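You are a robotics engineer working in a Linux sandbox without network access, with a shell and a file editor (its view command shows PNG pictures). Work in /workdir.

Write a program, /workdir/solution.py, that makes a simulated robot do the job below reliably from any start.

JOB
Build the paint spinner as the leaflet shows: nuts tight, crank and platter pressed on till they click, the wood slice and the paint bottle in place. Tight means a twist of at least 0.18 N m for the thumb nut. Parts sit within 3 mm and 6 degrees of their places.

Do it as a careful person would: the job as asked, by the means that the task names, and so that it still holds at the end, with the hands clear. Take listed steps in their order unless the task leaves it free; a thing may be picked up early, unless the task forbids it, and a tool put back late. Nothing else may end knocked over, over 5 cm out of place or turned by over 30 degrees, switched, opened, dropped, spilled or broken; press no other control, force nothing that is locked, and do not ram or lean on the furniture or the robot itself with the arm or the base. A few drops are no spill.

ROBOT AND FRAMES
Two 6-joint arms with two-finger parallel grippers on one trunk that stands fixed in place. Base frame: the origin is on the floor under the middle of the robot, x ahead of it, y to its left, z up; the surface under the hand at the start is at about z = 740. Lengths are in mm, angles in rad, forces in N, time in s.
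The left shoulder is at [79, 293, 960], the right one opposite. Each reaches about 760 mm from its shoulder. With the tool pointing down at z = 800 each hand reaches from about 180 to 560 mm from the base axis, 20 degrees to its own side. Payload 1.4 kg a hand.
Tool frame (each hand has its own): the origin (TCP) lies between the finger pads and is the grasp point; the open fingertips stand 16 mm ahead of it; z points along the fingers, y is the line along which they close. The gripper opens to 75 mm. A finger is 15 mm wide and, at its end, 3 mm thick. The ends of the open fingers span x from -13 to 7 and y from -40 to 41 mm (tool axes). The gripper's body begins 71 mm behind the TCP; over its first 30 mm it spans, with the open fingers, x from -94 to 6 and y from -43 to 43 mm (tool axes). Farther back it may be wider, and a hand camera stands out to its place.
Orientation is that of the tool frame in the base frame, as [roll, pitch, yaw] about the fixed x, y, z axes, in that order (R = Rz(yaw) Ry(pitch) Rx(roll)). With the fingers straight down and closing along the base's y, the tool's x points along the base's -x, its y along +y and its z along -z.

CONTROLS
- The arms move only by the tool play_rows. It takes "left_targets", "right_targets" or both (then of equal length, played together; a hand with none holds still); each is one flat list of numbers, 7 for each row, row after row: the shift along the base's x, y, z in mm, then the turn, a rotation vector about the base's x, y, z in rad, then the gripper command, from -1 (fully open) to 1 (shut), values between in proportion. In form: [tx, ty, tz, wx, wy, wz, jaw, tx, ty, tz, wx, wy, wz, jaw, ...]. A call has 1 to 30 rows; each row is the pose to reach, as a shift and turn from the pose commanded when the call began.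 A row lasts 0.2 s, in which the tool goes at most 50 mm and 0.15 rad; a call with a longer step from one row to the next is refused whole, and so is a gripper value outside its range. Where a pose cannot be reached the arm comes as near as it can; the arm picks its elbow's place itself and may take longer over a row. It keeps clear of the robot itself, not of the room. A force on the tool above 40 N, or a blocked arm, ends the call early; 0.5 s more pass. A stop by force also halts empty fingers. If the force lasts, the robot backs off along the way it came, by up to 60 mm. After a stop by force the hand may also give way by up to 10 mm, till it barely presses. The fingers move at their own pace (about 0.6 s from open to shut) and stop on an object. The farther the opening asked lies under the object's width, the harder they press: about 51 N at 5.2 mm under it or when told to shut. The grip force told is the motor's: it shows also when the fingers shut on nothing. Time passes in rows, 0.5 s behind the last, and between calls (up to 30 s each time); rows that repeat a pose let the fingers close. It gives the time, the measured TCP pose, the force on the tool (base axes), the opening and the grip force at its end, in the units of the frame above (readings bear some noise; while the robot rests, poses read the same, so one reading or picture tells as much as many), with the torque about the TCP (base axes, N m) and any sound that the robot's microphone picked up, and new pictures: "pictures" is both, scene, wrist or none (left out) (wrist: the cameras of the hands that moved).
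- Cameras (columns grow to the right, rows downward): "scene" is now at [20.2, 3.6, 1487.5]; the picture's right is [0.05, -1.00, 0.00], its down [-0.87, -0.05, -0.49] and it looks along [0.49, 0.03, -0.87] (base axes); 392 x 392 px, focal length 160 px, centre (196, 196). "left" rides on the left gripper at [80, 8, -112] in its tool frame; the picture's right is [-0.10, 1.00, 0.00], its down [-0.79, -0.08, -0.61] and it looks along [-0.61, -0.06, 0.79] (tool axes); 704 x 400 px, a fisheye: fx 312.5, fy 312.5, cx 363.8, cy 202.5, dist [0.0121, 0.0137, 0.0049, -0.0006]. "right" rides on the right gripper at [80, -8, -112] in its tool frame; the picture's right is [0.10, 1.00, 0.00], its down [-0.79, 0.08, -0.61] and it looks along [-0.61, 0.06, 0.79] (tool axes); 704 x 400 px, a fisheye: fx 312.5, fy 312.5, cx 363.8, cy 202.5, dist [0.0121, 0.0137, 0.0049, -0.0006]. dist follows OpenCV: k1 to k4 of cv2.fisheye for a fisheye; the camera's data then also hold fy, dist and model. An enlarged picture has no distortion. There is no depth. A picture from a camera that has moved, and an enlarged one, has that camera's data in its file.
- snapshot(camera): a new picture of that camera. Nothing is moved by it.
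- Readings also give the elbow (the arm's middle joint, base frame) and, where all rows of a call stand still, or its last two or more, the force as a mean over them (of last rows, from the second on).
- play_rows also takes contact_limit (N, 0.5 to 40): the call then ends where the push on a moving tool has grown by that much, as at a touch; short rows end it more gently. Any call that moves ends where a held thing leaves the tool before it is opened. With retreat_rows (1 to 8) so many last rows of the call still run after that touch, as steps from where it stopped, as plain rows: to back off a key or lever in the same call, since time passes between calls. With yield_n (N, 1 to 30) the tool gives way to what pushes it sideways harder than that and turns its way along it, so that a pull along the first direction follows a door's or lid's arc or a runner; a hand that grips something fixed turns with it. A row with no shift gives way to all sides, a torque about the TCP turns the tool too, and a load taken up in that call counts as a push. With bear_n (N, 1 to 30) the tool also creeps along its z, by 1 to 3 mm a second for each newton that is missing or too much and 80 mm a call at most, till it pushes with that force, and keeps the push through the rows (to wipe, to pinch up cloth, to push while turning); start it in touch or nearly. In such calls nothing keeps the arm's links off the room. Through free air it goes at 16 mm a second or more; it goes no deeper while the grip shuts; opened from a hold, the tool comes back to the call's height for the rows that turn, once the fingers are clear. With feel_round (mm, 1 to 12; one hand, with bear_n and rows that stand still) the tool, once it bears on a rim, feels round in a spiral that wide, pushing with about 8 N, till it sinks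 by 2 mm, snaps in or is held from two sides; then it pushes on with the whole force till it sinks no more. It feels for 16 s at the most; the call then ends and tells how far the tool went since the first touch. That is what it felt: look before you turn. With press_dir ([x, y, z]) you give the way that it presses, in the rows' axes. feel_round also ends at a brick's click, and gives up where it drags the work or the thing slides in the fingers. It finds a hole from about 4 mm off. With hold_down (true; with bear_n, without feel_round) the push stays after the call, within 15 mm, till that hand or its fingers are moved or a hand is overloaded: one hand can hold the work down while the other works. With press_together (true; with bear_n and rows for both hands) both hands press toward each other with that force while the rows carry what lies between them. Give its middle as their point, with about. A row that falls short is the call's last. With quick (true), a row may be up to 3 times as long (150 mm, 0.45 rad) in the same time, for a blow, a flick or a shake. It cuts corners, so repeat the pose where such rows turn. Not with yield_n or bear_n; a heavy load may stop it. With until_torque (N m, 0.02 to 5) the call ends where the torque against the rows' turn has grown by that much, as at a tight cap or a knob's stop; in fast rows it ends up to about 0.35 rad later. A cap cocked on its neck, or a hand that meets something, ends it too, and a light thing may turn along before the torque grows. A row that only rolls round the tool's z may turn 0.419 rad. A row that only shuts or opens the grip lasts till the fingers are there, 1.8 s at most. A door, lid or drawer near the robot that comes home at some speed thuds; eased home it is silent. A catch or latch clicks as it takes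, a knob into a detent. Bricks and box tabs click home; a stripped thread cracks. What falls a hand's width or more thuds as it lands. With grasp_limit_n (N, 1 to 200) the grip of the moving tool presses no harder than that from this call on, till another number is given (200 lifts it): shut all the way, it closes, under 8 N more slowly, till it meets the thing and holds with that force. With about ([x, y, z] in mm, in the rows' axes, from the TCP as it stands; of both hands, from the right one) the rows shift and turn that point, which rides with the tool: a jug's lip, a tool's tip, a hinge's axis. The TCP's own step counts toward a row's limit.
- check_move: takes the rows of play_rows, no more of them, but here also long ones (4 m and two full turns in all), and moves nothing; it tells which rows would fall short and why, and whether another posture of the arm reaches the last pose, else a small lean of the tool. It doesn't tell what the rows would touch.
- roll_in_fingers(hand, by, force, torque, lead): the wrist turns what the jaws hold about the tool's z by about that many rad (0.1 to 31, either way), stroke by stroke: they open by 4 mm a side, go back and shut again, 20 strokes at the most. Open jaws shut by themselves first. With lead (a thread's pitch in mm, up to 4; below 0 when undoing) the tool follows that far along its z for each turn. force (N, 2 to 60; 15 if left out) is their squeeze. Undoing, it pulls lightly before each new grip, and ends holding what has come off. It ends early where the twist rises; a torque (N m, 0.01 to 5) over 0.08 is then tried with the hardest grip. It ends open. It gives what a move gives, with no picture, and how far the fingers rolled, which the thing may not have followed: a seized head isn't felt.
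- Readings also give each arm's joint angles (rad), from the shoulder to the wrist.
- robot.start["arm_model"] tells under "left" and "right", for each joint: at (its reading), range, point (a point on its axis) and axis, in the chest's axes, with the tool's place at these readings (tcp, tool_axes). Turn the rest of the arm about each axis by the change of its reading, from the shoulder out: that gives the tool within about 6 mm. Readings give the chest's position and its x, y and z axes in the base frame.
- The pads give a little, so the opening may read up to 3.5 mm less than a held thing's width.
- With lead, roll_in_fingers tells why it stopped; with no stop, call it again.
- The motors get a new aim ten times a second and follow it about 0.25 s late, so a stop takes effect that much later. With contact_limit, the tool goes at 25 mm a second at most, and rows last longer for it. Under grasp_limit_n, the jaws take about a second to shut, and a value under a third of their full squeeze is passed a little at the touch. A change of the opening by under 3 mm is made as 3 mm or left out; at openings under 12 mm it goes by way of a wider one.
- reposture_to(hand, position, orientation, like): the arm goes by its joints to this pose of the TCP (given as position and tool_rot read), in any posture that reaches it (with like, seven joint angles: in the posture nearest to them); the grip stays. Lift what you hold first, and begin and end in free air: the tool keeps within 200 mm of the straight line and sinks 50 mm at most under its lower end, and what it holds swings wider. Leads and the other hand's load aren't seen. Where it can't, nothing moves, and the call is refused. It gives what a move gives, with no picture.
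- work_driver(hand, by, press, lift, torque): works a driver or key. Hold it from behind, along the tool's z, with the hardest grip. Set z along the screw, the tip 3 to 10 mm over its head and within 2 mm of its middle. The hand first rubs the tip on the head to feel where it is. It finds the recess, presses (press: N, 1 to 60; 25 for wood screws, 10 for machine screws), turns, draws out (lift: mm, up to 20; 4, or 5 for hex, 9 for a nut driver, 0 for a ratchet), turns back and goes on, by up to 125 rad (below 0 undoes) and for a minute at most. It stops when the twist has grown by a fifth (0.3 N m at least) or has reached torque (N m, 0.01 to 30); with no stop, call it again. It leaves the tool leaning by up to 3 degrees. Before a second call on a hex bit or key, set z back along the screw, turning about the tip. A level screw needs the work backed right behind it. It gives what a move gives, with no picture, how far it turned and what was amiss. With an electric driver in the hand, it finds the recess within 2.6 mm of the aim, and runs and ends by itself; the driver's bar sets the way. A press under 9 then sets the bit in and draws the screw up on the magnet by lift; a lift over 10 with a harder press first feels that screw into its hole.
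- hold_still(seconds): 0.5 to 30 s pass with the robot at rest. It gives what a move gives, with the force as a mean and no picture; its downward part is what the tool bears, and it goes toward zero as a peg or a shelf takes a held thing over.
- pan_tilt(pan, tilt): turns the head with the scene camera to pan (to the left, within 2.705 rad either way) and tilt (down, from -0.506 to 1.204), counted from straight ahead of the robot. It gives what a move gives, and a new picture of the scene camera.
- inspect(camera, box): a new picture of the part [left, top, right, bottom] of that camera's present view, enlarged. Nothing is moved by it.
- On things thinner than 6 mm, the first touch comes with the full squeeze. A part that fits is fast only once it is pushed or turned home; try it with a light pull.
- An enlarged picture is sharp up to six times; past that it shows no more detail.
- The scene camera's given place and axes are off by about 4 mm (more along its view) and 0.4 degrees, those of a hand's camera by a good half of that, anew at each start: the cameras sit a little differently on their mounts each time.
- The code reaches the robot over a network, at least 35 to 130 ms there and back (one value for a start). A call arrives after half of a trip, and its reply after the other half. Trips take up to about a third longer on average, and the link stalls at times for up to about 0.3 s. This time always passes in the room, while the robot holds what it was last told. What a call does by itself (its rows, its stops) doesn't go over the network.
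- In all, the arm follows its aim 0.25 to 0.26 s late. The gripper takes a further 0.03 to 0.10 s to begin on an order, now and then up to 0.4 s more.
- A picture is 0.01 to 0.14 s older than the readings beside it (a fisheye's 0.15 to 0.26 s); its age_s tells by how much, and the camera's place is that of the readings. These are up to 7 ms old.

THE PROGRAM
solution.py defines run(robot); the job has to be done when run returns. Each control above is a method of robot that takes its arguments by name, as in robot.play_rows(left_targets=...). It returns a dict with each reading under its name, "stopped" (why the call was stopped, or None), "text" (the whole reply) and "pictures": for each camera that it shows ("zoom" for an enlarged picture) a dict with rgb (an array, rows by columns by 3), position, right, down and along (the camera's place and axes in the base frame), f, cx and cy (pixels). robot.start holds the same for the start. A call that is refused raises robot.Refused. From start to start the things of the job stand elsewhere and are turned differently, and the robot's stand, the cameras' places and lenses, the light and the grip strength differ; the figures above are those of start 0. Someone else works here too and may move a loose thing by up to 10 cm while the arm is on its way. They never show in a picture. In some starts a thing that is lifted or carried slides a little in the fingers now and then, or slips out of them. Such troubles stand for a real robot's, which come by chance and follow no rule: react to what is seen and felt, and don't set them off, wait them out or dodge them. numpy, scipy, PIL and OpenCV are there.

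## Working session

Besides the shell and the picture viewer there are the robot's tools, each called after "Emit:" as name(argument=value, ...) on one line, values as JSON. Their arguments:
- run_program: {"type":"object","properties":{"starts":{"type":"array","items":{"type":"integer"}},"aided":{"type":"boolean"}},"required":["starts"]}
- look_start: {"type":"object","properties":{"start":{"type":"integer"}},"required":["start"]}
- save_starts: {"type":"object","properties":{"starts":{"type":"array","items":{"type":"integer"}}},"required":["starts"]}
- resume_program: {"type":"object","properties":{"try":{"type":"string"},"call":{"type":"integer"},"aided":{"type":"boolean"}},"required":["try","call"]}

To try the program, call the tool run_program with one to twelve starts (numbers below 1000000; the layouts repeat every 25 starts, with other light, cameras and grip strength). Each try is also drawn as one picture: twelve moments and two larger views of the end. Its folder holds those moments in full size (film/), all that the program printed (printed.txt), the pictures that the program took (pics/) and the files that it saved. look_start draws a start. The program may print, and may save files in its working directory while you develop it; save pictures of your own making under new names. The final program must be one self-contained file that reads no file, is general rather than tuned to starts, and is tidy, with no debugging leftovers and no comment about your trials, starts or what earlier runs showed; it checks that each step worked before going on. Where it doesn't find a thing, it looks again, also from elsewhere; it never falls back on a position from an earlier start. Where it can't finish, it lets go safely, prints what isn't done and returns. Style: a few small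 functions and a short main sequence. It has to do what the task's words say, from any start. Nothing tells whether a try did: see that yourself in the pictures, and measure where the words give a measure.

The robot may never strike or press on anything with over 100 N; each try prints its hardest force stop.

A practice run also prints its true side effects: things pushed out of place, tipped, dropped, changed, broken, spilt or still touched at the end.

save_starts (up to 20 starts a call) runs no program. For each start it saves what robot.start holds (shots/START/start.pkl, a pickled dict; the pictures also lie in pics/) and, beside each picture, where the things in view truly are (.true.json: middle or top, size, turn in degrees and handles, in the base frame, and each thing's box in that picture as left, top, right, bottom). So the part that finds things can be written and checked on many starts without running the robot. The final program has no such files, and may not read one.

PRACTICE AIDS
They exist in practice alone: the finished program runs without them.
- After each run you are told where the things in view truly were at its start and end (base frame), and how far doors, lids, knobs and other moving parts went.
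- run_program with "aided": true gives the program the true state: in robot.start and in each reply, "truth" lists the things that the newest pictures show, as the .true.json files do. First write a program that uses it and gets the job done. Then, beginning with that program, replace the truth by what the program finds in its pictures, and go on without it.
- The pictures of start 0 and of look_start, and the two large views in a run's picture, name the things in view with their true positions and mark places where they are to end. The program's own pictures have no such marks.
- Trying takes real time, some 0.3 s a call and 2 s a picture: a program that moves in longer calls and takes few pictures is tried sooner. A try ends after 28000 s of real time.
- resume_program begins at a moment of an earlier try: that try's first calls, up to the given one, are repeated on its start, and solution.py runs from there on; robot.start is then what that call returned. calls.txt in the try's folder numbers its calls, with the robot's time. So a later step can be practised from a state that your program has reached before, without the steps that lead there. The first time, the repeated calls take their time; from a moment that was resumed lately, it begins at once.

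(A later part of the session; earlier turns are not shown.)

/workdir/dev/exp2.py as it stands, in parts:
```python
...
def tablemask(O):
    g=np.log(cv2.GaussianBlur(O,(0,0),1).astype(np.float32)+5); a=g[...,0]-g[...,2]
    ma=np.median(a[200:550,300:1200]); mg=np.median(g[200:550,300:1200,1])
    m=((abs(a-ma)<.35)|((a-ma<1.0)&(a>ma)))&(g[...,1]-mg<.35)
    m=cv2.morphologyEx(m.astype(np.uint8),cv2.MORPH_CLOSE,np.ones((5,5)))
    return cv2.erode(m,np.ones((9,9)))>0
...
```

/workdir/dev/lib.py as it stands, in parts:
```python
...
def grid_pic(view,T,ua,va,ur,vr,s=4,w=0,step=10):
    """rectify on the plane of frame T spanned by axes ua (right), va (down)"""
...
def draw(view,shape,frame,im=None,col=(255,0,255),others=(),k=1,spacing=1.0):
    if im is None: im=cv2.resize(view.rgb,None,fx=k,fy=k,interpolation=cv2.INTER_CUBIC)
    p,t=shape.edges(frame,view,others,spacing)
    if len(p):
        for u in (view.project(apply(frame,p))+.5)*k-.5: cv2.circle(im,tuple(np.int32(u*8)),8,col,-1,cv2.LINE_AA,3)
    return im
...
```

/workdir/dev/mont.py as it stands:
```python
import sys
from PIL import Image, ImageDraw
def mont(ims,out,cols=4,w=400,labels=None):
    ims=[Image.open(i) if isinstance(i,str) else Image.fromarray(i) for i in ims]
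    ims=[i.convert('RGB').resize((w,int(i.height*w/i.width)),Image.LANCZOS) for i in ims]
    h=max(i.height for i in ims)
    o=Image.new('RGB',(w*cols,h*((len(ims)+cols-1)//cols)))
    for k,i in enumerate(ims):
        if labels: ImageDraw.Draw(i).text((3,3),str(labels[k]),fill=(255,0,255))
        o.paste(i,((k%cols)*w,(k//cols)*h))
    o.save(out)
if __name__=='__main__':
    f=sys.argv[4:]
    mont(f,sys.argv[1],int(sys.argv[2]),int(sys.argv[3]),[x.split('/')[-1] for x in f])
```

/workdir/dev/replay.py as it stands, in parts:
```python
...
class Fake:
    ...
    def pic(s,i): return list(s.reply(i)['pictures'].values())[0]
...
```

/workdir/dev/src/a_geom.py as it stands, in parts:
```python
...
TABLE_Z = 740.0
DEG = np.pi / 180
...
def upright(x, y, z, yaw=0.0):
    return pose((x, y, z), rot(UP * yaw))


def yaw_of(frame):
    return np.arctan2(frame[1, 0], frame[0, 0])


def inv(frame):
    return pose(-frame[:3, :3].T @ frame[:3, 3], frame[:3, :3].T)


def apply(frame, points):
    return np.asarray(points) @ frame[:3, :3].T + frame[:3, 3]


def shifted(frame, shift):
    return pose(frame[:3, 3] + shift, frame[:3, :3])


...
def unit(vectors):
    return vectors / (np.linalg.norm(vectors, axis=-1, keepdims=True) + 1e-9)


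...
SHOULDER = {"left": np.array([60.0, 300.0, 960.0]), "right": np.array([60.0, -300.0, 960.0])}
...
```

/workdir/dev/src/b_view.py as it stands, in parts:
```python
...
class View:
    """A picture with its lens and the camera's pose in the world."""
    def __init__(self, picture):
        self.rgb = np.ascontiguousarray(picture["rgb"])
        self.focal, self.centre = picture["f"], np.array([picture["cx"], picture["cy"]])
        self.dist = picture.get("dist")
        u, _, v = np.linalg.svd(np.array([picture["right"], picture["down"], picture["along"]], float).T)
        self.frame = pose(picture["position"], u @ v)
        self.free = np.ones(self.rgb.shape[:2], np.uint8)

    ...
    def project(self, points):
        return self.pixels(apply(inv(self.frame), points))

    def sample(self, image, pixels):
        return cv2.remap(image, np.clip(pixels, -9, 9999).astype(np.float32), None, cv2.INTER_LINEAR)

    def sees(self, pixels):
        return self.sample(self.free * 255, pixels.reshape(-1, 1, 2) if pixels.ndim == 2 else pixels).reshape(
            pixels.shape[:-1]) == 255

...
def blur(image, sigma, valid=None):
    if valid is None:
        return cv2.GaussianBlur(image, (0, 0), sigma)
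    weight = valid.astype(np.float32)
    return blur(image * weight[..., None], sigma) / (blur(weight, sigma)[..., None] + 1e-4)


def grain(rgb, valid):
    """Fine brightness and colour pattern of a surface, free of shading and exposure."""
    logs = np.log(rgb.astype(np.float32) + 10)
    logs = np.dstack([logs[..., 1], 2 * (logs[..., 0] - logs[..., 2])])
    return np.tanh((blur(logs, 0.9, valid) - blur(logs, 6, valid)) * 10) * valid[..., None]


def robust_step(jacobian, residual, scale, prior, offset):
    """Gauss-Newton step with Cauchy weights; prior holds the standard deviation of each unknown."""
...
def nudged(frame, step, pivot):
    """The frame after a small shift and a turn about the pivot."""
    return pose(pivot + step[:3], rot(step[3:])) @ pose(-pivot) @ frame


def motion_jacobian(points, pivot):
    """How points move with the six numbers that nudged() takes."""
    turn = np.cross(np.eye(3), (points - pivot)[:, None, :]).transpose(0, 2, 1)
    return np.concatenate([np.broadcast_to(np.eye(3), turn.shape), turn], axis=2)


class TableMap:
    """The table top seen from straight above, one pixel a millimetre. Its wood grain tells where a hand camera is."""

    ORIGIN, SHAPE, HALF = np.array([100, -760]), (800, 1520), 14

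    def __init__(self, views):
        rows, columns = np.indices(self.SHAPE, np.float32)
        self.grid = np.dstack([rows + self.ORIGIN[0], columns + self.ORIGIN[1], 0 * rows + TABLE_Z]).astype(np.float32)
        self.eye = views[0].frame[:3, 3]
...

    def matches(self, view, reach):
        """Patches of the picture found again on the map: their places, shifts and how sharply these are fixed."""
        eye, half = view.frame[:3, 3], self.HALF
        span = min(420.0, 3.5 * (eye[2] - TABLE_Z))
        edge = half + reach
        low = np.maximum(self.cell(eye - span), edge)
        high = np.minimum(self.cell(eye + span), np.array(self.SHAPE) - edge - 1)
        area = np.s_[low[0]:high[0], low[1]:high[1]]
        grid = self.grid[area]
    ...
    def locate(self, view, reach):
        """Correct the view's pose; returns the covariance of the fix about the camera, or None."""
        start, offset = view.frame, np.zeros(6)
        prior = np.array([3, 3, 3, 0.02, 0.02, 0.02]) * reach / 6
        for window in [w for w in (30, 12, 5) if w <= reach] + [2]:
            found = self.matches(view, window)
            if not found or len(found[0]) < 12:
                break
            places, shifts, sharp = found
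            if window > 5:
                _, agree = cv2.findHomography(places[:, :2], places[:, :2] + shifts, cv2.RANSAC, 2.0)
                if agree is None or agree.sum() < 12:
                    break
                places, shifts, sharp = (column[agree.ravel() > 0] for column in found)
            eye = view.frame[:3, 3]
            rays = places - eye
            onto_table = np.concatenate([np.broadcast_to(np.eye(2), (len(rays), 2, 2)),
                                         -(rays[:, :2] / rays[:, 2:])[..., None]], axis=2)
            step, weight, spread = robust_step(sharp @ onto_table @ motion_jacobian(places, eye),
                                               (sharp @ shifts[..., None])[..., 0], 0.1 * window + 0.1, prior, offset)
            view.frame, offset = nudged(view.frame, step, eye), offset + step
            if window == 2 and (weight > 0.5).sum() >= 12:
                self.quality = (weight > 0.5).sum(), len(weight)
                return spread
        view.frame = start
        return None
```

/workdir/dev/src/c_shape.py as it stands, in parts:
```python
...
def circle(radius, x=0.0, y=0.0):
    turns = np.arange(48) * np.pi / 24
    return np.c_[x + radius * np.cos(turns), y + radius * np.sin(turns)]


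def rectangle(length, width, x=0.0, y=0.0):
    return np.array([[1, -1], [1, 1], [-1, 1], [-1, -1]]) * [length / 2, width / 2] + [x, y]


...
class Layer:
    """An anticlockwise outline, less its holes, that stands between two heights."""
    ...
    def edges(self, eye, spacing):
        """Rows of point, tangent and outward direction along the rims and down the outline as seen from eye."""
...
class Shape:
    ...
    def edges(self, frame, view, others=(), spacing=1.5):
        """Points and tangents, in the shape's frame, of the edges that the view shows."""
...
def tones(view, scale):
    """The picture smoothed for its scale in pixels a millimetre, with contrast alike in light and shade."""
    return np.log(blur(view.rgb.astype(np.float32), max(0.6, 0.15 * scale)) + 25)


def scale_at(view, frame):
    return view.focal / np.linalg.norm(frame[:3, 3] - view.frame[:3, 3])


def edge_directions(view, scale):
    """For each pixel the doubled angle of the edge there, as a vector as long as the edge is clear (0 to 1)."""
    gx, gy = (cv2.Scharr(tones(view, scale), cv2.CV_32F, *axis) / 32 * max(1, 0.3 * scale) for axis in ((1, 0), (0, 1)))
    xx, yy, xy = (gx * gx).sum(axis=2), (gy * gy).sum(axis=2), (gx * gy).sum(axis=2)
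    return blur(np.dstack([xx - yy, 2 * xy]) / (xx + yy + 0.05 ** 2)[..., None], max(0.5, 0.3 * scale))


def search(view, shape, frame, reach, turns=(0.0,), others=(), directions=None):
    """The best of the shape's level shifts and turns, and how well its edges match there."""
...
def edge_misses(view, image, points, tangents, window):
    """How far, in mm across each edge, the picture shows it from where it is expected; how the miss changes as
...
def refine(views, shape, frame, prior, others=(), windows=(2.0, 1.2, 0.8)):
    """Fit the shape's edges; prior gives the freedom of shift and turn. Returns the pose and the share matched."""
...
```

```bash
cd /workdir; python - <<'E'
s=open('dev/src/b_view.py').read()
a=s.index('class TableMap:')
s=s[:a]+'''def table_jacobian(places, eye):
    """How the table points that a camera sees move when it is nudged."""
    rays = places - eye
    level = np.broadcast_to(np.eye(2), (len(rays), 2, 2))
    return np.concatenate([level, -(rays[:, :2] / rays[:, 2:])[..., None]], axis=2) @ motion_jacobian(places, eye)


class TableMap:
    """The table top seen from straight above, one pixel a millimetre. Its wood grain tells where a hand camera is."""

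    ORIGIN, SHAPE, HALF = np.array([100, -760]), (800, 1520), 14

    def __init__(self, views):
        rows, columns = np.indices(self.SHAPE, np.float32)
        self.grid = np.dstack([rows + self.ORIGIN[0], columns + self.ORIGIN[1], 0 * rows + TABLE_Z]).astype(np.float32)
        self.eye = views[0].frame[:3, 3]
        self.rgb, self.seen = np.zeros(self.grid.shape, np.float32), np.zeros(self.SHAPE, bool)
        for view in views:
            self.paste(view)
        cy, cx = self.eye[:2] - self.ORIGIN
        self.view = View({"rgb": self.rgb, "f": self.eye[2] - TABLE_Z, "cx": cx, "cy": cy, "position": self.eye,
                          "right": (0, 1, 0), "down": (1, 0, 0), "along": (0, 0, -1)})
        self.view.free = self.seen.astype(np.uint8)
        self.grain = self.usable = None

    def paste(self, view):
        pixels = view.project(self.grid)
        rgb, inside = view.sample(view.rgb, pixels).astype(np.float32), view.sees(pixels)
        shared = inside & self.seen
        if shared.sum() > 200:
            rgb *= np.median((self.rgb[shared] + 1) / (rgb[shared] + 1), axis=0)
        new = inside & ~self.seen
        self.rgb[new], self.seen[new] = rgb[new], True

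    def cell(self, points):
        return np.clip(np.round(np.asarray(points)[..., :2] - self.ORIGIN).astype(int), 0, np.array(self.SHAPE) - 1)

    def learn_grain(self, bare):
        self.usable, self.grain = bare, grain(self.rgb, bare)

'''+s[s.index('    def matches(self, view, reach):'):]
a=s.index('            rays = places - eye\n            onto')
b=s.index('            view.frame, offset = nudged')
s=s[:a]+'''            step, weight, spread = robust_step(sharp @ table_jacobian(places, eye), (sharp @ shifts[..., None])[..., 0],
                                               0.1 * window + 0.1, prior, offset)
'''+s[b:]
s+='''
    def tilt_error(self, views):
        """The turn of the scene camera that makes the map agree with these located hand pictures."""
        rows, misses = [], []
        for k, view in enumerate(views):
            places, shifts, sharp = self.matches(view, 3)
            row = np.zeros((len(places), 2, 2 + 6 * len(views)))
            row[..., :2] = -table_jacobian(places, self.eye)[..., 3:5]
            row[..., 2 + 6 * k:8 + 6 * k] = table_jacobian(places, view.frame[:3, 3])
            rows.append(sharp @ row)
            misses.append((sharp @ shifts[..., None])[..., 0])
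        prior = np.r_[0.01, 0.01, [10, 10, 10, 0.03, 0.03, 0.03] * len(views)]
        return robust_step(np.vstack(rows), np.vstack(misses), 0.3, prior, 0 * prior)[0][:2]
'''
open('dev/src/b_view.py','w').write(s)
E
cat > /tmp/m3.py <<'E'
exec(open('dev/lib.py').read())
exec(open('dev/exp2.py').read().split('def setup')[0])
F=Fake('runs/008_start4')
tiles=[View(F.pic(i)) for i,e in enumerate(F.log[:15]) if e[0]=='inspect']
def build():
    M=TableMap(tiles); bare = tablemask(M.rgb) & M.seen
    for t in F.start["truth"]:
        d = M.grid[..., :2] - np.array(t["centre"][:2]) - [10, 0]; c, s = np.cos(t["yaw"]*DEG), np.sin(t["yaw"]*DEG)
        bare &= ~((abs(d @ [c, s]) < t["size"][0]/2+12) & (abs(d @ [-s, c]) < t["size"][1]/2+18))
    M.learn_grain(bare); return M
def mask(v):
    g = blur(v.rgb, 2).astype(float); v.free = cv2.erode(cv2.morphologyEx((g[...,0]-g[...,2]>0.2*g[...,0]).astype(np.uint8),cv2.MORPH_CLOSE,np.ones((7,7))),np.ones((5,5))); return v
M=build()
S=[mask(View(F.start['pictures'][s])) for s in SHOULDER]
W={}
for n in F.notes:
    if n[0]=='fix': v=mask(View(F.pic(n[1]))); v.frame=n[3]; W[n[1]]=v
for v in S: print(M.locate(v,30) is not None, M.quality, M.tilt_error([v])/DEG)
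print(M.tilt_error(S)/DEG)
for i in list(W)[::4]: print(i,M.tilt_error([W[i]])/DEG)
print(M.tilt_error([W[i] for i in list(W)[::3]])/DEG)
E
python /tmp/m3.py
```

```text
True (np.int64(231), 243) [ 0.26 -0.11]
True (np.int64(212), 238) [-0.17 -0.39]
[-0.03 -0.29]
15 [-0.27 -0.39]
27 [-0.33 -0.18]
39 [-0.17 -0.23]
51 [-0.21 -0.14]
63 [-0.19 -0.21]
76 [-0.11 -0.49]
88 [-0.2  -0.46]
100 [-0.15 -0.27]
112 [-0.11 -0.31]
124 [-0.09 -0.34]
136 [ 0.03 -0.39]
[-0.19 -0.33]
```

```bash
cd /workdir; cat >> /tmp/m3.py <<'E'
from scipy.optimize import least_squares
sh={'thick washer':Shape(Layer(0,8,circle(11),circle(4.4))),'spacer sleeve':Shape(Layer(0,22,circle(9),circle(3.5))),'thumb nut':Shape(Layer(0,13,circle(12.8),circle(3.3))),
 'bare wood slice':Shape(Layer(0,16,circle(24))),'splash guard':Shape(Layer(0,35,circle(54),circle(51.5))),'spinner base':Shape(Layer(0,16,rectangle(280,134))),'gear cover':Shape(Layer(0,6,rectangle(272,42)))}
def table():
    P=[];Q=[]
    D=edge_directions(M.view,1.0)
    for t in F.start['truth']:
        if t['name'] in sh:
            s=sh[t['name']]; f0=upright(*t['centre'][:2],740,t['yaw']*DEG)
            sc,f=search(M.view,s,f0,14,directions=D); f,share=refine([M.view],s,f,ON_TABLE)
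            print(t['name'],round(sc,2),round(share,2),f[:3,3]-f0[:3,3])
            P.append(f[:3,3]); Q.append(f0[:3,3])
            if t['name'] in('spinner base','gear cover'): print('  free z',refine([M.view],s,f,(5,5,5,1e-6,1e-6,.05))[0][:3,3]-f[:3,3])
    return np.array(P),np.array(Q)
for it in range(2):
    P,Q=table()
    J=table_jacobian(P,M.eye).reshape(-1,6); d=(Q-P)[:,:2].ravel(); x=np.linalg.lstsq(J,d,rcond=None)[0]
    print(x[:3],x[3:]/DEG,(J@x-d).std())
    G=nudged(np.eye(4),x,M.eye)
    for t in tiles: t.frame=G@t.frame
    M=build()
Z={}
for i,v in W.items():
    assert M.locate(v,30) is not None
for n in F.notes:
    if n[0]=='zoom': v=View(F.pic(n[1])); v.frame=W[n[1]-1].frame; Z[n[1]]=v
print(M.tilt_error([W[i] for i in list(W)[::3]])/DEG)
pickle.dump([{i:(v.frame) for i,v in W.items()},tiles[0].frame],open('/tmp/cal8.pkl','wb'))
E
python /tmp/m3.py | tail -36
```

```text
76 [-0.11 -0.49]
88 [-0.2  -0.46]
100 [-0.15 -0.27]
112 [-0.11 -0.31]
124 [-0.09 -0.34]
136 [ 0.03 -0.39]
[-0.19 -0.33]
spinner base 0.81 0.74 [-7.87  3.74 -0.  ]
  free z [ 0.94 -0.06 -1.38]
thick washer 0.81 0.76 [-8.47  2.37 -0.  ]
thick washer 0.8 0.74 [-9.28  1.83 -0.  ]
thick washer 0.83 0.82 [-7.34  2.98 -0.  ]
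spacer sleeve 0.84 0.79 [-8.92  2.26 -0.  ]
spacer sleeve 0.86 0.78 [-8.93  1.99 -0.  ]
gear cover 0.92 0.83 [-6.79  3.13 -0.  ]
  free z [ 0.19  0.03 -0.3 ]
splash guard 0.68 0.59 [-9.88  5.46 -0.  ]
bare wood slice 0.78 0.68 [-9.91  5.15 -0.  ]
thumb nut 0.74 0.7 [-7.26  5.2  -0.  ]
thumb nut 0.73 0.73 [-6.93  4.84 -0.  ]
[-1.18 -2.02 -1.75] [-0.04 -0.58 -0.12] 0.2947755885740129
spinner base 0.77 0.75 [0.66 0.04 0.  ]
  free z [-1.4   0.1   2.16]
thick washer 0.83 0.77 [-0.06  0.11 -0.  ]
thick washer 0.82 0.75 [0.15 0.15 0.  ]
thick washer 0.83 0.83 [-0.39  0.01 -0.  ]
spacer sleeve 0.85 0.76 [-0.5  -0.12 -0.  ]
spacer sleeve 0.86 0.77 [-0.03 -0.12 -0.  ]
gear cover 0.92 0.84 [ 0.4 -0.   0. ]
  free z [-0.61 -0.05  1.51]
splash guard 0.72 0.69 [-1.01 -0.11 -0.  ]
bare wood slice 0.79 0.62 [ 1.41 -0.01 -0.  ]
thumb nut 0.75 0.7 [-0.23 -0.21 -0.  ]
thumb nut 0.72 0.76 [-0.14  0.02 -0.  ]
[1.67 0.27 0.89] [-0.02  0.12  0.  ] 0.4202214727648313
[-0.15  0.1 ]
```

```bash
cd /workdir; cat > /tmp/m4.py <<'E'
exec(open('dev/lib.py').read())
F=Fake('runs/008_start4')
def reg(w,z):
    n=z.rgb.shape[0]; U=np.dstack(np.meshgrid(np.arange(n),np.arange(n))).astype(float)
    L=np.dstack([(U-z.centre)/z.focal,np.ones((n,n))])
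    L=L@(w.frame[:3,:3].T@z.frame[:3,:3]).T
    a=cv2.remap(w.rgb.astype(np.float32),w.pixels(L).astype(np.float32),None,cv2.INTER_CUBIC)[...,1]; k=z.focal/w.focal
    b=blur(z.rgb[...,1].astype(np.float32),k*.5)
    Wm=np.eye(2,3,dtype=np.float32); c,Wm=cv2.findTransformECC(np.ascontiguousarray(a),b,Wm,cv2.MOTION_AFFINE)
    ce=np.array([n/2,n/2,1]); return (Wm@ce-ce[:2])/k, Wm[0,0],Wm[1,1],round(c,3),round(k,1)
for n in F.notes[::7]:
    if n[0]=='zoom':
        print(n[1],reg(View(F.pic(n[1]-1)),View(F.pic(n[1]))),F.log[n[1]][1]['box'][0].__round__(), F.pic(n[1])['cx'])
for i in (5,6,10,11): print(i,reg(View(F.pic(3)),View(F.pic(i))))
print({k:v for k,v in F.pic(15).items() if k!='rgb'})
print({k:v for k,v in F.pic(16).items() if k!='rgb'},F.log[16][1])
E
python /tmp/m4.py
```

```text
25 (array([0.51, 0.62]), np.float32(1.0043931), np.float32(1.0183074), 0.978, 7.8) 319 428.9
46 (array([0.02, 0.21]), np.float32(1.0170002), np.float32(1.0046788), 0.973, 6.1) 297 426.8
67 (array([0.32, 0.87]), np.float32(0.9937508), np.float32(1.0010229), 0.868, 4.9) 298 416.9
89 (array([0.44, 0.34]), np.float32(1.0001242), np.float32(1.0007833), 0.986, 5.3) 328 235.8
110 (array([0.52, 0.78]), np.float32(1.0023141), np.float32(1.0004752), 0.971, 7.7) 326 368.6
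131 (array([0.23, 1.11]), np.float32(0.99989724), np.float32(1.0058153), 0.987, 5.3) 321 275.9
5 (array([0.45, 0.42]), np.float32(1.0014094), np.float32(1.0016538), 0.921, 5.6)
6 (array([0.38, 0.37]), np.float32(1.0007342), np.float32(1.0027881), 0.922, 5.6)
10 (array([0.7 , 0.46]), np.float32(0.9961801), np.float32(0.99896616), 0.982, 5.6)
11 (array([0.23, 0.38]), np.float32(0.9964294), np.float32(0.997525), 0.968, 5.6)
{'position': array([396.2, 339.4, 951.1]), 'right': array([-0.63,  0.77, -0.  ]), 'down': array([0.61, 0.5 , 0.61]), 'along': array([ 0.47,  0.39, -0.79]), 'f': 312.5, 'cx': 363.8, 'cy': 202.5, 'fy': 312.5, 'dist': array([ 0.01,  0.01,  0.  , -0.  ]), 'model': 'fisheye', 'age_s': 0.186}
{'position': array([396.1, 339.4, 951. ]), 'right': array([-0.63,  0.77, -0.  ]), 'down': array([0.61, 0.5 , 0.61]), 'along': array([ 0.47,  0.39, -0.79]), 'f': 2517.2, 'cx': 480.6, 'cy': 1482.1, 'age_s': 0.201} {'camera': 'left', 'box': [313.4837595184289, 36.689956969203195, 385.4837595184289, 108.6899569692032]}
```

```bash
cd /workdir; sed -i 's/np.array(\[picture\["cx"\], picture\["cy"\]\])$/np.array([picture["cx"], picture["cy"]]) - 0.5/; s/cy, cx = self.eye\[:2\] - self.ORIGIN$/cy, cx = self.eye[:2] - self.ORIGIN + 0.5/' dev/src/b_view.py; grep -n '0\.5$' dev/src/b_view.py
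python - <<'E'
s=open('/tmp/m3.py').read()
s=s.replace("for v in S: print(","for v in list(W.values())[::2]: M.locate(v,5)\nfor v in S: print(").replace("for i in list(W)[::4]: print(i,M.tilt_error([W[i]])/DEG)","for i in list(W)[::4]: print(i,M.tilt_error([W[i]])/DEG)\ntl=M.tilt_error([W[i] for i in list(W)[::2]])")
s=s.replace("x=np.linalg.lstsq(J,d,rcond=None)[0]","x=np.zeros(6); x[3:5]=tl*(it==0); x[[0,1,2,5]]=np.linalg.lstsq(J[:,[0,1,2,5]],d-J@x,rcond=None)[0]")
open('/tmp/m3.py','w').write(s)
E
python /tmp/m3.py
```

```text
10:        self.focal, self.centre = picture["f"], np.array([picture["cx"], picture["cy"]]) - 0.5
103:        cy, cx = self.eye[:2] - self.ORIGIN + 0.5
True (np.int64(226), 236) [ 0.2  -0.15]
True (np.int64(210), 235) [-0.12 -0.35]
[-0.02 -0.28]
15 [-0.27 -0.41]
27 [-0.31 -0.24]
39 [-0.14 -0.26]
51 [-0.21 -0.14]
63 [-0.2  -0.31]
76 [-0.13 -0.44]
88 [-0.19 -0.47]
100 [-0.04 -0.25]
112 [-0.1  -0.36]
124 [-0.09 -0.37]
136 [ 0.05 -0.39]
[-0.19 -0.36]
spinner base 0.78 0.74 [-8.44  3.2  -0.  ]
  free z [ 0.99  0.03 -1.37]
thick washer 0.83 0.78 [-8.86  1.86 -0.  ]
thick washer 0.8 0.77 [-9.98  1.19 -0.  ]
thick washer 0.84 0.78 [-7.7   2.66 -0.  ]
spacer sleeve 0.85 0.75 [-9.2   1.88 -0.  ]
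spacer sleeve 0.83 0.75 [-9.44  1.44 -0.  ]
gear cover 0.93 0.83 [-7.07  2.84 -0.  ]
  free z [ 0.09 -0.04 -0.26]
splash guard 0.67 0.57 [-10.15   5.19  -0.  ]
bare wood slice 0.76 0.68 [-10.54   4.81  -0.  ]
thumb nut 0.75 0.75 [-8.19  4.67 -0.  ]
thumb nut 0.72 0.73 [-7.94  4.07 -0.  ]
[ 1.94  0.3  -0.02] [-0.14 -0.38 -0.15] 0.40072117813339125
spinner base 0.77 0.76 [0.57 0.28 0.  ]
  free z [-0.92  0.1   1.6 ]
thick washer 0.83 0.8 [-0.    0.09 -0.  ]
thick washer 0.8 0.77 [-0.23 -0.23 -0.  ]
thick washer 0.83 0.77 [-0.06  0.53 -0.  ]
spacer sleeve 0.85 0.76 [-0.38 -0.   -0.  ]
spacer sleeve 0.87 0.75 [-0.14 -0.26 -0.  ]
gear cover 0.93 0.83 [0.88 0.26 0.  ]
  free z [-0.62  0.04  1.24]
splash guard 0.72 0.69 [-0.96  0.04 -0.  ]
bare wood slice 0.77 0.66 [-0.26  0.77 -0.  ]
thumb nut 0.75 0.76 [-0.06 -0.39 -0.  ]
thumb nut 0.73 0.73 [ 0.09 -0.14 -0.  ]
[-0.07 -0.14  0.19] [-0.   -0.    0.01] 0.3961076456199455
[-0.05 -0.  ]
```

```bash
cd /workdir; cat > dev/meas.py <<'E'
exec(open('dev/lib.py').read())
F=Fake('runs/008_start4')
FR,SC=pickle.load(open('/tmp/cal8.pkl','rb'))
Z={};W={}
for i,f in FR.items():
    W[i]=View(F.pic(i)); W[i].frame=f
    Z[i+1]=View(F.pic(i+1)); Z[i+1].frame=f
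def tri(pairs):
    A=np.zeros((3,3)); b=np.zeros(3); R=[]
    for i,u,w in pairs:
        v=Z[i]; d=unit(v.frame[:3,:3]@np.r_[(np.array([u,w])-v.centre)/v.focal,1]); P=np.eye(3)-np.outer(d,d); A+=P; b+=P@v.frame[:3,3]; R.append((P,v.frame[:3,3]))
    x=np.linalg.solve(A,b); return x,max(np.linalg.norm(P@(x-e)) for P,e in R)
k=704/280
def m(i,x,y):
    j=list(Z).index(i); return (i,(x-280*(j%7))*k,(y-280*(j//7))*k)
def onz(i,u,w,z):
    v=Z[i]; d=v.frame[:3,:3]@np.r_[(np.array([u,w])-v.centre)/v.focal,1]; return v.frame[:3,3]+d*(z-v.frame[2,3])/d[2]
B=upright(505,-15,740,-94*DEG)
E
cat > /tmp/m5.py <<'E'
exec(open('dev/meas.py').read())
for name,p in dict(studL=[m(40,415,424),m(43,675,447)],axL=[m(46,971,398),m(49,1230,398)],axM=[m(52,1532,404),m(55,1792,407)],studR=[m(113,1328,1304),m(116,1585,1327),m(119,1692,1339)],axS=[m(125,483,1551),m(128,769,1570)],
   cornerL=[m(40,507,480),m(43,831,473)],cornerR=[m(113,1127,1280),m(116,1459,1358)],well=[m(119,1855,1261),m(122,178,1496)],washer=[m(16,182,132),m(19,434,118)],sleeve=[m(22,736,137),m(25,983,143)],small=[m(28,1304,146),m(31,1556,181)],nut=[m(83,463,971),m(86,713,969)],cov1=[m(58,192,681),m(61,437,655)],cov2=[m(64,777,668),m(67,1007,628)],cov3=[m(131,989,1521),m(134,1242,1526)],cov4=[m(137,1558,1535),m(140,1819,1531)]).items():
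    x,e=tri(p); print(name,x,apply(inv(B),x),round(e,2))
ims=[]
for i,c,z,r in [(34,(605,290),12,50),(28,(319,339),12,25),(70,(669,-8),12,32),(77,(344,-215),16,40),(80,(344,-215),16,40),(107,(483,-225),21,35)]:
    ims.append(grid_pic(Z[i],upright(*c,740+z),0,1,(-r,r),(r,-r),s=600/2/r,step=5))
mont(ims,'/tmp/o.png',3,600)
E
python /tmp/m5.py
```

```text
studL [519.06 107.03 800.21] [-122.71    5.51   60.21] 0.08
axL [515.77  44.51 783.21] [-60.11   6.59  43.21] 0.31
axM [509.67 -21.32 785.6 ] [ 5.98  5.1  45.6 ] 0.0
studR [ 501.1  -136.82  800.8 ] [121.8    4.61  60.8 ] 0.28
axS [502.06 -66.81 792.03] [51.89  0.68 52.03] 0.58
cornerL [581.08 120.24 758.51] [-140.21   66.46   18.51] 0.06
cornerR [ 561.06 -158.77  757.82] [139.51  65.95  17.82] 0.2
well [ 453.69 -123.66  756.41] [111.97 -43.6   16.41] 0.17
washer [438.46 371.5  746.47] [-380.92  -93.33    6.47] 0.08
sleeve [461.49 287.45 759.73] [-298.68  -64.51   19.73] 0.51
small [318.23 339.49 777.45] [-340.6  -211.04   37.45] 0.0
nut [ 483.52 -437.48  752.94] [422.95   8.04  12.94] 0.28
cov1 [373.9  135.32 747.79] [-140.81 -141.27    7.79] 0.12
cov2 [375.24  73.46 747.53] [ -79.19 -135.61    7.53] 0.18
cov3 [ 380.65 -108.92  747.13] [ 102.36 -117.5     7.13] 0.07
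cov4 [378.43 -35.65 749.25] [  29.42 -124.82    9.25] 0.09
```

View /tmp/o.png

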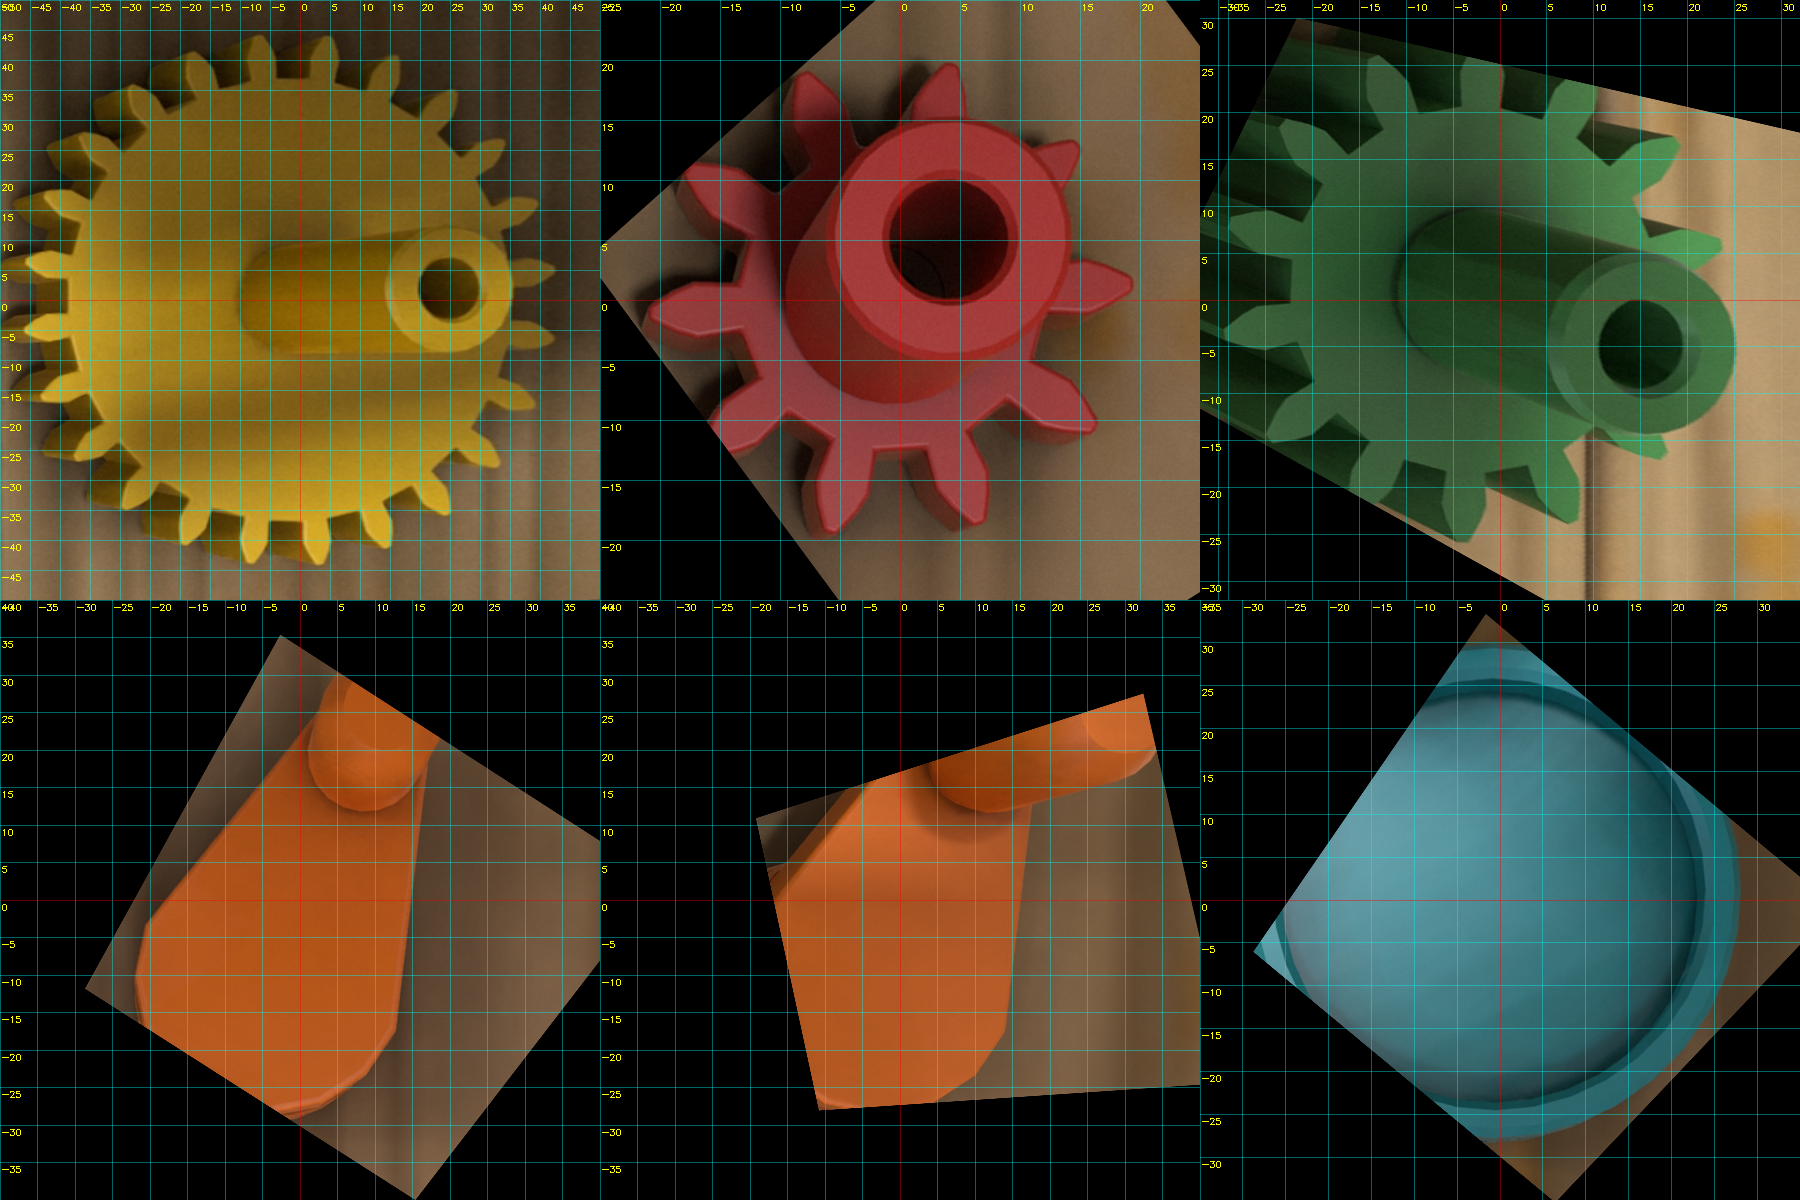

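```bash
cd /workdir; cat >> dev/meas.py <<'E'
from scipy.optimize import least_squares
class Lite:
    def __init__(s,low,high,outline,*holes): s.low,s.high,s.loops=low,high,[outline]+[h[::-1] for h in holes]
def verts(layers): return np.vstack([np.c_[lp,0*lp[:,0]+z] for L in layers for lp in L.loops for z in (L.low,L.high)])
def pfit(build,p0,pose0,views,fixed=(),windows=(2.5,2,1.2,.8,.8),out=None,free_views=0.25):
    names=[k for k in p0 if k not in fixed]; P=dict(p0); x=np.array(list(pose0)+[P[k] for k in names]+[0.]*(3*len(views)),float); n=3+len(names)
    def unpack(x): return upright(x[0],x[1],740,x[2]),dict(P,**dict(zip(names,x[3:n])))
    for w in windows:
        f,p=unpack(x); S=Shape(*build(Layer,**p)); obs=[]
        for vi,v in enumerate(views):
            g=shifted(f,x[n+3*vi:n+3*vi+3])
            pts,tan=S.edges(g,v,(),0.7)
            if not len(pts): continue
            miss,ch,clear=edge_misses(v,tones(v,scale_at(v,g)),apply(g,pts),tan@g[:3,:3].T,w)
            # express points as blends of vertices
            V=verts(S.layers); I=[];J=[];o=0
            for L in S.layers:
                for lp in L.loops:
                    m_=len(lp); a=np.arange(m_); I+= [o+a,o+m_+a,o+a]; J+=[o+(a+1)%m_,o+m_+(a+1)%m_,o+m_+a]; o+=2*m_
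            I=np.concatenate(I);J=np.concatenate(J); D=V[J]-V[I]
            t=np.clip(((pts[:,None]-V[I])*D).sum(2)/((D*D).sum(1)+1e-9),0,1); d=np.linalg.norm(V[I]+t[...,None]*D-pts[:,None],axis=2); kk=d.argmin(1)
            obs.append((vi,I[kk],J[kk],t[np.arange(len(kk)),kk][:,None],apply(g,pts),miss,ch,np.sqrt(clear)))
        x0=x.copy()
        def res(x):
            f,p=unpack(x); V=apply(f,verts(build(Lite,**p)))
            return np.concatenate([(((V[I]*(1-t)+V[J]*t+x[n+3*vi:n+3*vi+3]-q)*ch).sum(1)-miss)*c for vi,I,J,t,q,miss,ch,c in obs]+[(x[:n]-x0[:n])*.3,x[n:]*free_views*4])
        x=least_squares(res,x,loss='cauchy',f_scale=.1+.15*w).x
    f,p=unpack(x); print(x[:2],round(x[2]/DEG,1),{k:round(float(v),2) for k,v in p.items()},'view shifts',np.abs(x[n:]).max().round(2))
    S=Shape(*build(Layer,**p)); ims=[]
    for vi,v in enumerate(views):
        g=shifted(f,x[n+3*vi:n+3*vi+3]); kk=1 if v.dist is None else 5
        im=draw(v,S,g,k=kk,spacing=1.5)
        if kk>1:
            u=np.int32(v.project(apply(g,[0,0,S.height/2]))*kk); h=int(max(S.radius,S.height*.6)*1.3*scale_at(v,g)*kk); im=im[max(0,u[1]-h):u[1]+h,max(0,u[0]-h):u[0]+h]
        ims.append(im)
    return ims
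def near(p,n=6,lim=300):
    L=[(np.linalg.norm(v.frame[:3,3]-p),i) for i,v in W.items() if v.sees(v.project(np.array([p],float)))[0] and (lambda u:u[1]<150 or (u[1]<260 and (u[0]<190 or u[0]>560)))(v.project(np.array(p,float)))]
    return [W[i] for d,i in sorted(L)[:n] if d<lim]
E
cat > /tmp/m6.py <<'E'
exec(open('dev/meas.py').read())
ims=[]
def gear(n):
    def b(L,root,tip,pitch,w0,w1,w2,h,hub,H,bore): return [L(0,h,cog(n,(root,w0),(pitch,w1),(tip,w2))),L(h,H,circle(hub),circle(bore))]
    return b
def g(n,R,H,c,yaw,zs):
    p=dict(root=R-4.4,tip=R+3,pitch=R,w0=2,w1=2.2,w2=.7,h=10,hub=9,H=H,bore=4.5)
    S=Shape(*gear(n)(Layer,**p)); _,f=search(Z[zs[0]],S,upright(*c,740),2,np.arange(10)/10*2*np.pi/n)
    return pfit(gear(n),p,(*f[:2,3],yaw_of(f)),[Z[i] for i in zs]+near([*c,750],4))[:4]
ims+=g(24,42,38,(605,290),82,(34,37))
ims+=g(14,24.5,21,(669,-8),152,(70,73))
ims+=g(10,17.5,38,(319,339),-68,(28,31))
mont(ims,'/tmp/o.png',4,480)
E
python /tmp/m6.py
```

```text
[605.22 290.13] 6.5 {'root': 37.58, 'tip': 44.89, 'pitch': 41.83, 'w0': 2.28, 'w1': 2.38, 'w2': 0.7, 'h': 9.13, 'hub': 8.82, 'H': 36.89, 'bore': 4.21} view shifts 0.54
[669.49  -7.97] 10.3 {'root': 19.96, 'tip': 27.31, 'pitch': 24.1, 'w0': 2.36, 'w1': 2.43, 'w2': 0.74, 'h': 9.6, 'hub': 8.86, 'H': 20.15, 'bore': 3.95} view shifts 0.3
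[318.45 339.42] 3.4 {'root': 12.86, 'tip': 20.25, 'pitch': 16.75, 'w0': 2.16, 'w1': 2.27, 'w2': 0.68, 'h': 9.38, 'hub': 8.87, 'H': 37.0, 'bore': 4.21} view shifts 2.08
```

View /tmp/o.png

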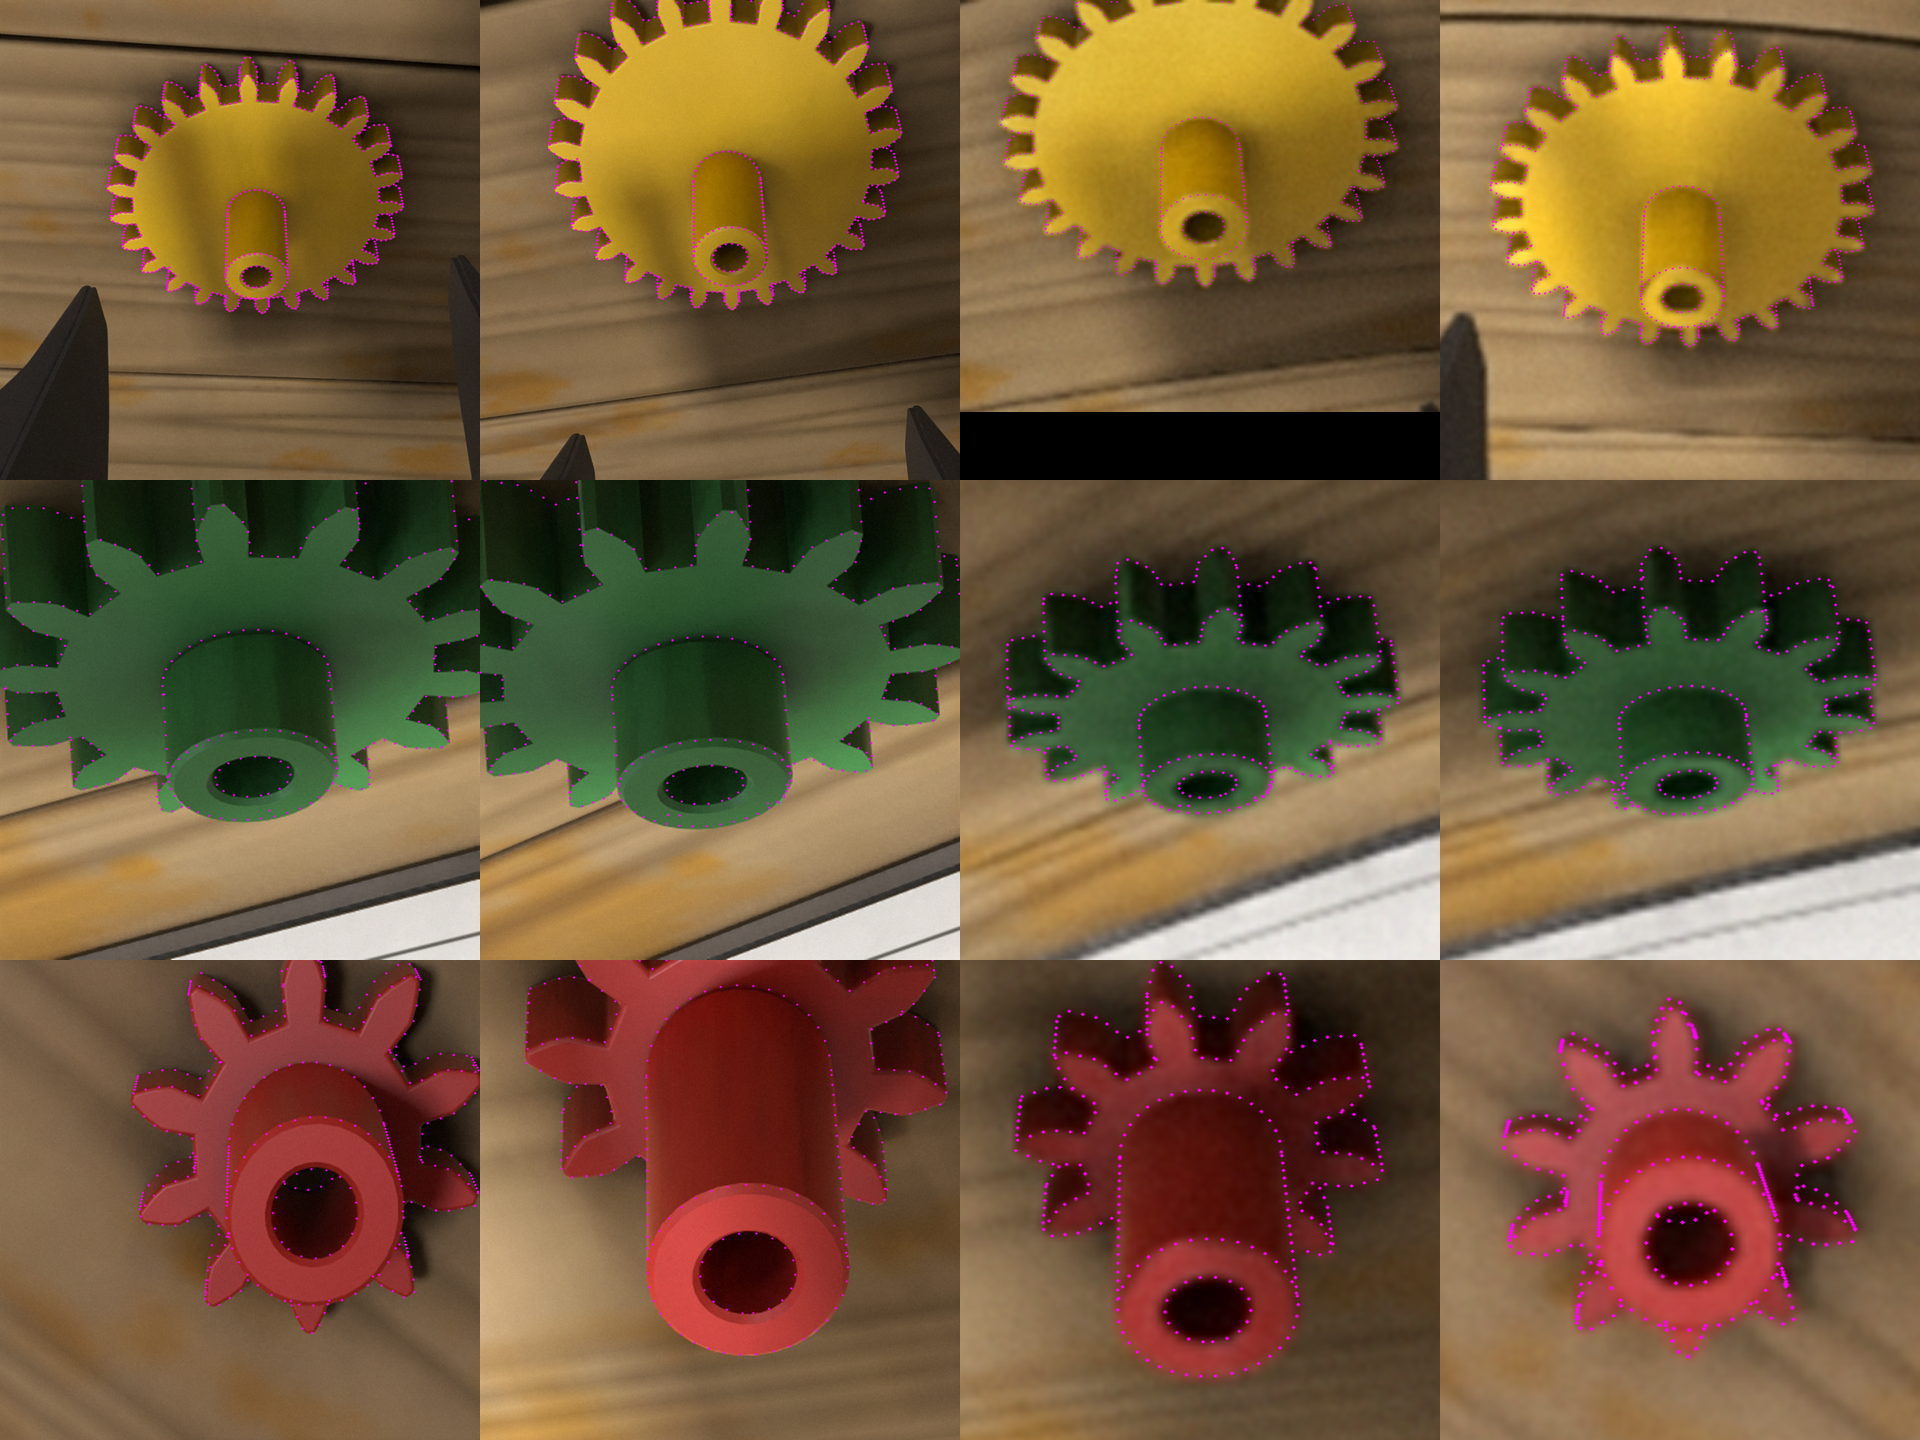

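```bash
cd /workdir; cat > /tmp/m7.py <<'E'
exec(open('dev/meas.py').read())
ims=[]
def go(b,p,c,yaw,zs,n=4,keep=3,**k):
    return pfit(b,p,(*c,yaw*DEG),[Z[i] for i in zs]+near([*c,750],n),**k)[:keep]
ring=lambda L,r,h,bore:[L(0,h,circle(r),circle(bore))]
ims+=go(ring,dict(r=11,h=8,bore=4.4),(438,371),0,(16,19),keep=2)
ims+=go(ring,dict(r=9,h=22,bore=3.5),(460.5,287),0,(22,25),keep=2)
ims+=go(ring,dict(r=12.8,h=13,bore=3.3),(483.3,-437.3),0,(83,86),keep=2)
ims+=go(lambda L,r,h:[L(0,h,circle(r))],dict(r=24,h=16),(648,-153),0,(101,104),keep=2)
ims+=go(lambda L,r,ri,h,fl,bore:[L(0,h,circle(r),circle(ri)),L(0,fl,circle(ri),circle(bore))],dict(r=54,ri=51,h=35,fl=3,bore=15.5),(633,-368),0,(95,98),keep=3)
ims+=go(lambda L,r,ri,h,fl,lo,hub:[L(fl,h,circle(r),circle(ri)),L(lo,fl,circle(r)),L(0,lo,circle(hub))],dict(r=29,ri=25,h=21,fl=16,lo=12,hub=18),(482,-224.5),0,(107,110),n=6,keep=5,fixed=('hub',))
def crank(L,r,r2,d,lo,h,rh,H,hub):
    o=np.vstack([circle(r)[10:39],circle(r2,d)[38:],circle(r2,d)[:11]])
    return [L(0,lo,circle(hub)),L(lo,h,o),L(h,H,circle(rh,d))]
ims+=go(crank,dict(r=18,r2=8,d=32,lo=10,h=17,rh=7.5,H=38,hub=17),(344-11*np.cos(67*DEG),-215-11*np.sin(67*DEG)),67,(77,80),n=6,keep=4)
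ims+=go(lambda L,r,h,rc,h0,h1,rn,H:[L(0,h,circle(r)),L(h0,h1,circle(rc)),L(h1,H,circle(rn))],dict(r=14,h=46,rc=7.5,h0=52,h1=62,rn=2,H=78),(456,-296),0,(89,92),keep=4)
mont(ims,'/tmp/o.png',6,330)
E
python /tmp/m7.py
```

```text
[438.42 371.61] -0.1 {'r': 11.11, 'h': 6.46, 'bore': 4.34} view shifts 0.42
[460.38 287.2 ] -2.5 {'r': 8.84, 'h': 20.41, 'bore': 3.3} view shifts 4.97
[ 484.02 -437.65] 1.9 {'r': 12.48, 'h': 11.69, 'bore': 3.14} view shifts 2.75
[ 648.82 -152.51] -0.5 {'r': 23.77, 'h': 14.0} view shifts 1.36
[ 635.46 -368.42] -1.4 {'r': 55.39, 'ri': 52.02, 'h': 31.39, 'fl': -0.32, 'bore': 15.95} view shifts 3.03
[ 482.18 -224.12] 1.6 {'r': 28.93, 'ri': 24.93, 'h': 18.78, 'fl': 15.22, 'lo': 11.46, 'hub': 18.0} view shifts 3.14
[ 339.33 -226.21] 67.1 {'r': 17.46, 'r2': 8.35, 'd': 31.23, 'lo': 13.1, 'h': 19.02, 'rh': 7.22, 'H': 37.74, 'hub': 16.46} view shifts 2.2
[ 456.92 -295.58] 0.3 {'r': 14.1, 'h': 42.7, 'rc': 8.21, 'h0': 49.74, 'h1': 60.71, 'rn': 2.42, 'H': 77.89} view shifts 5.65
```

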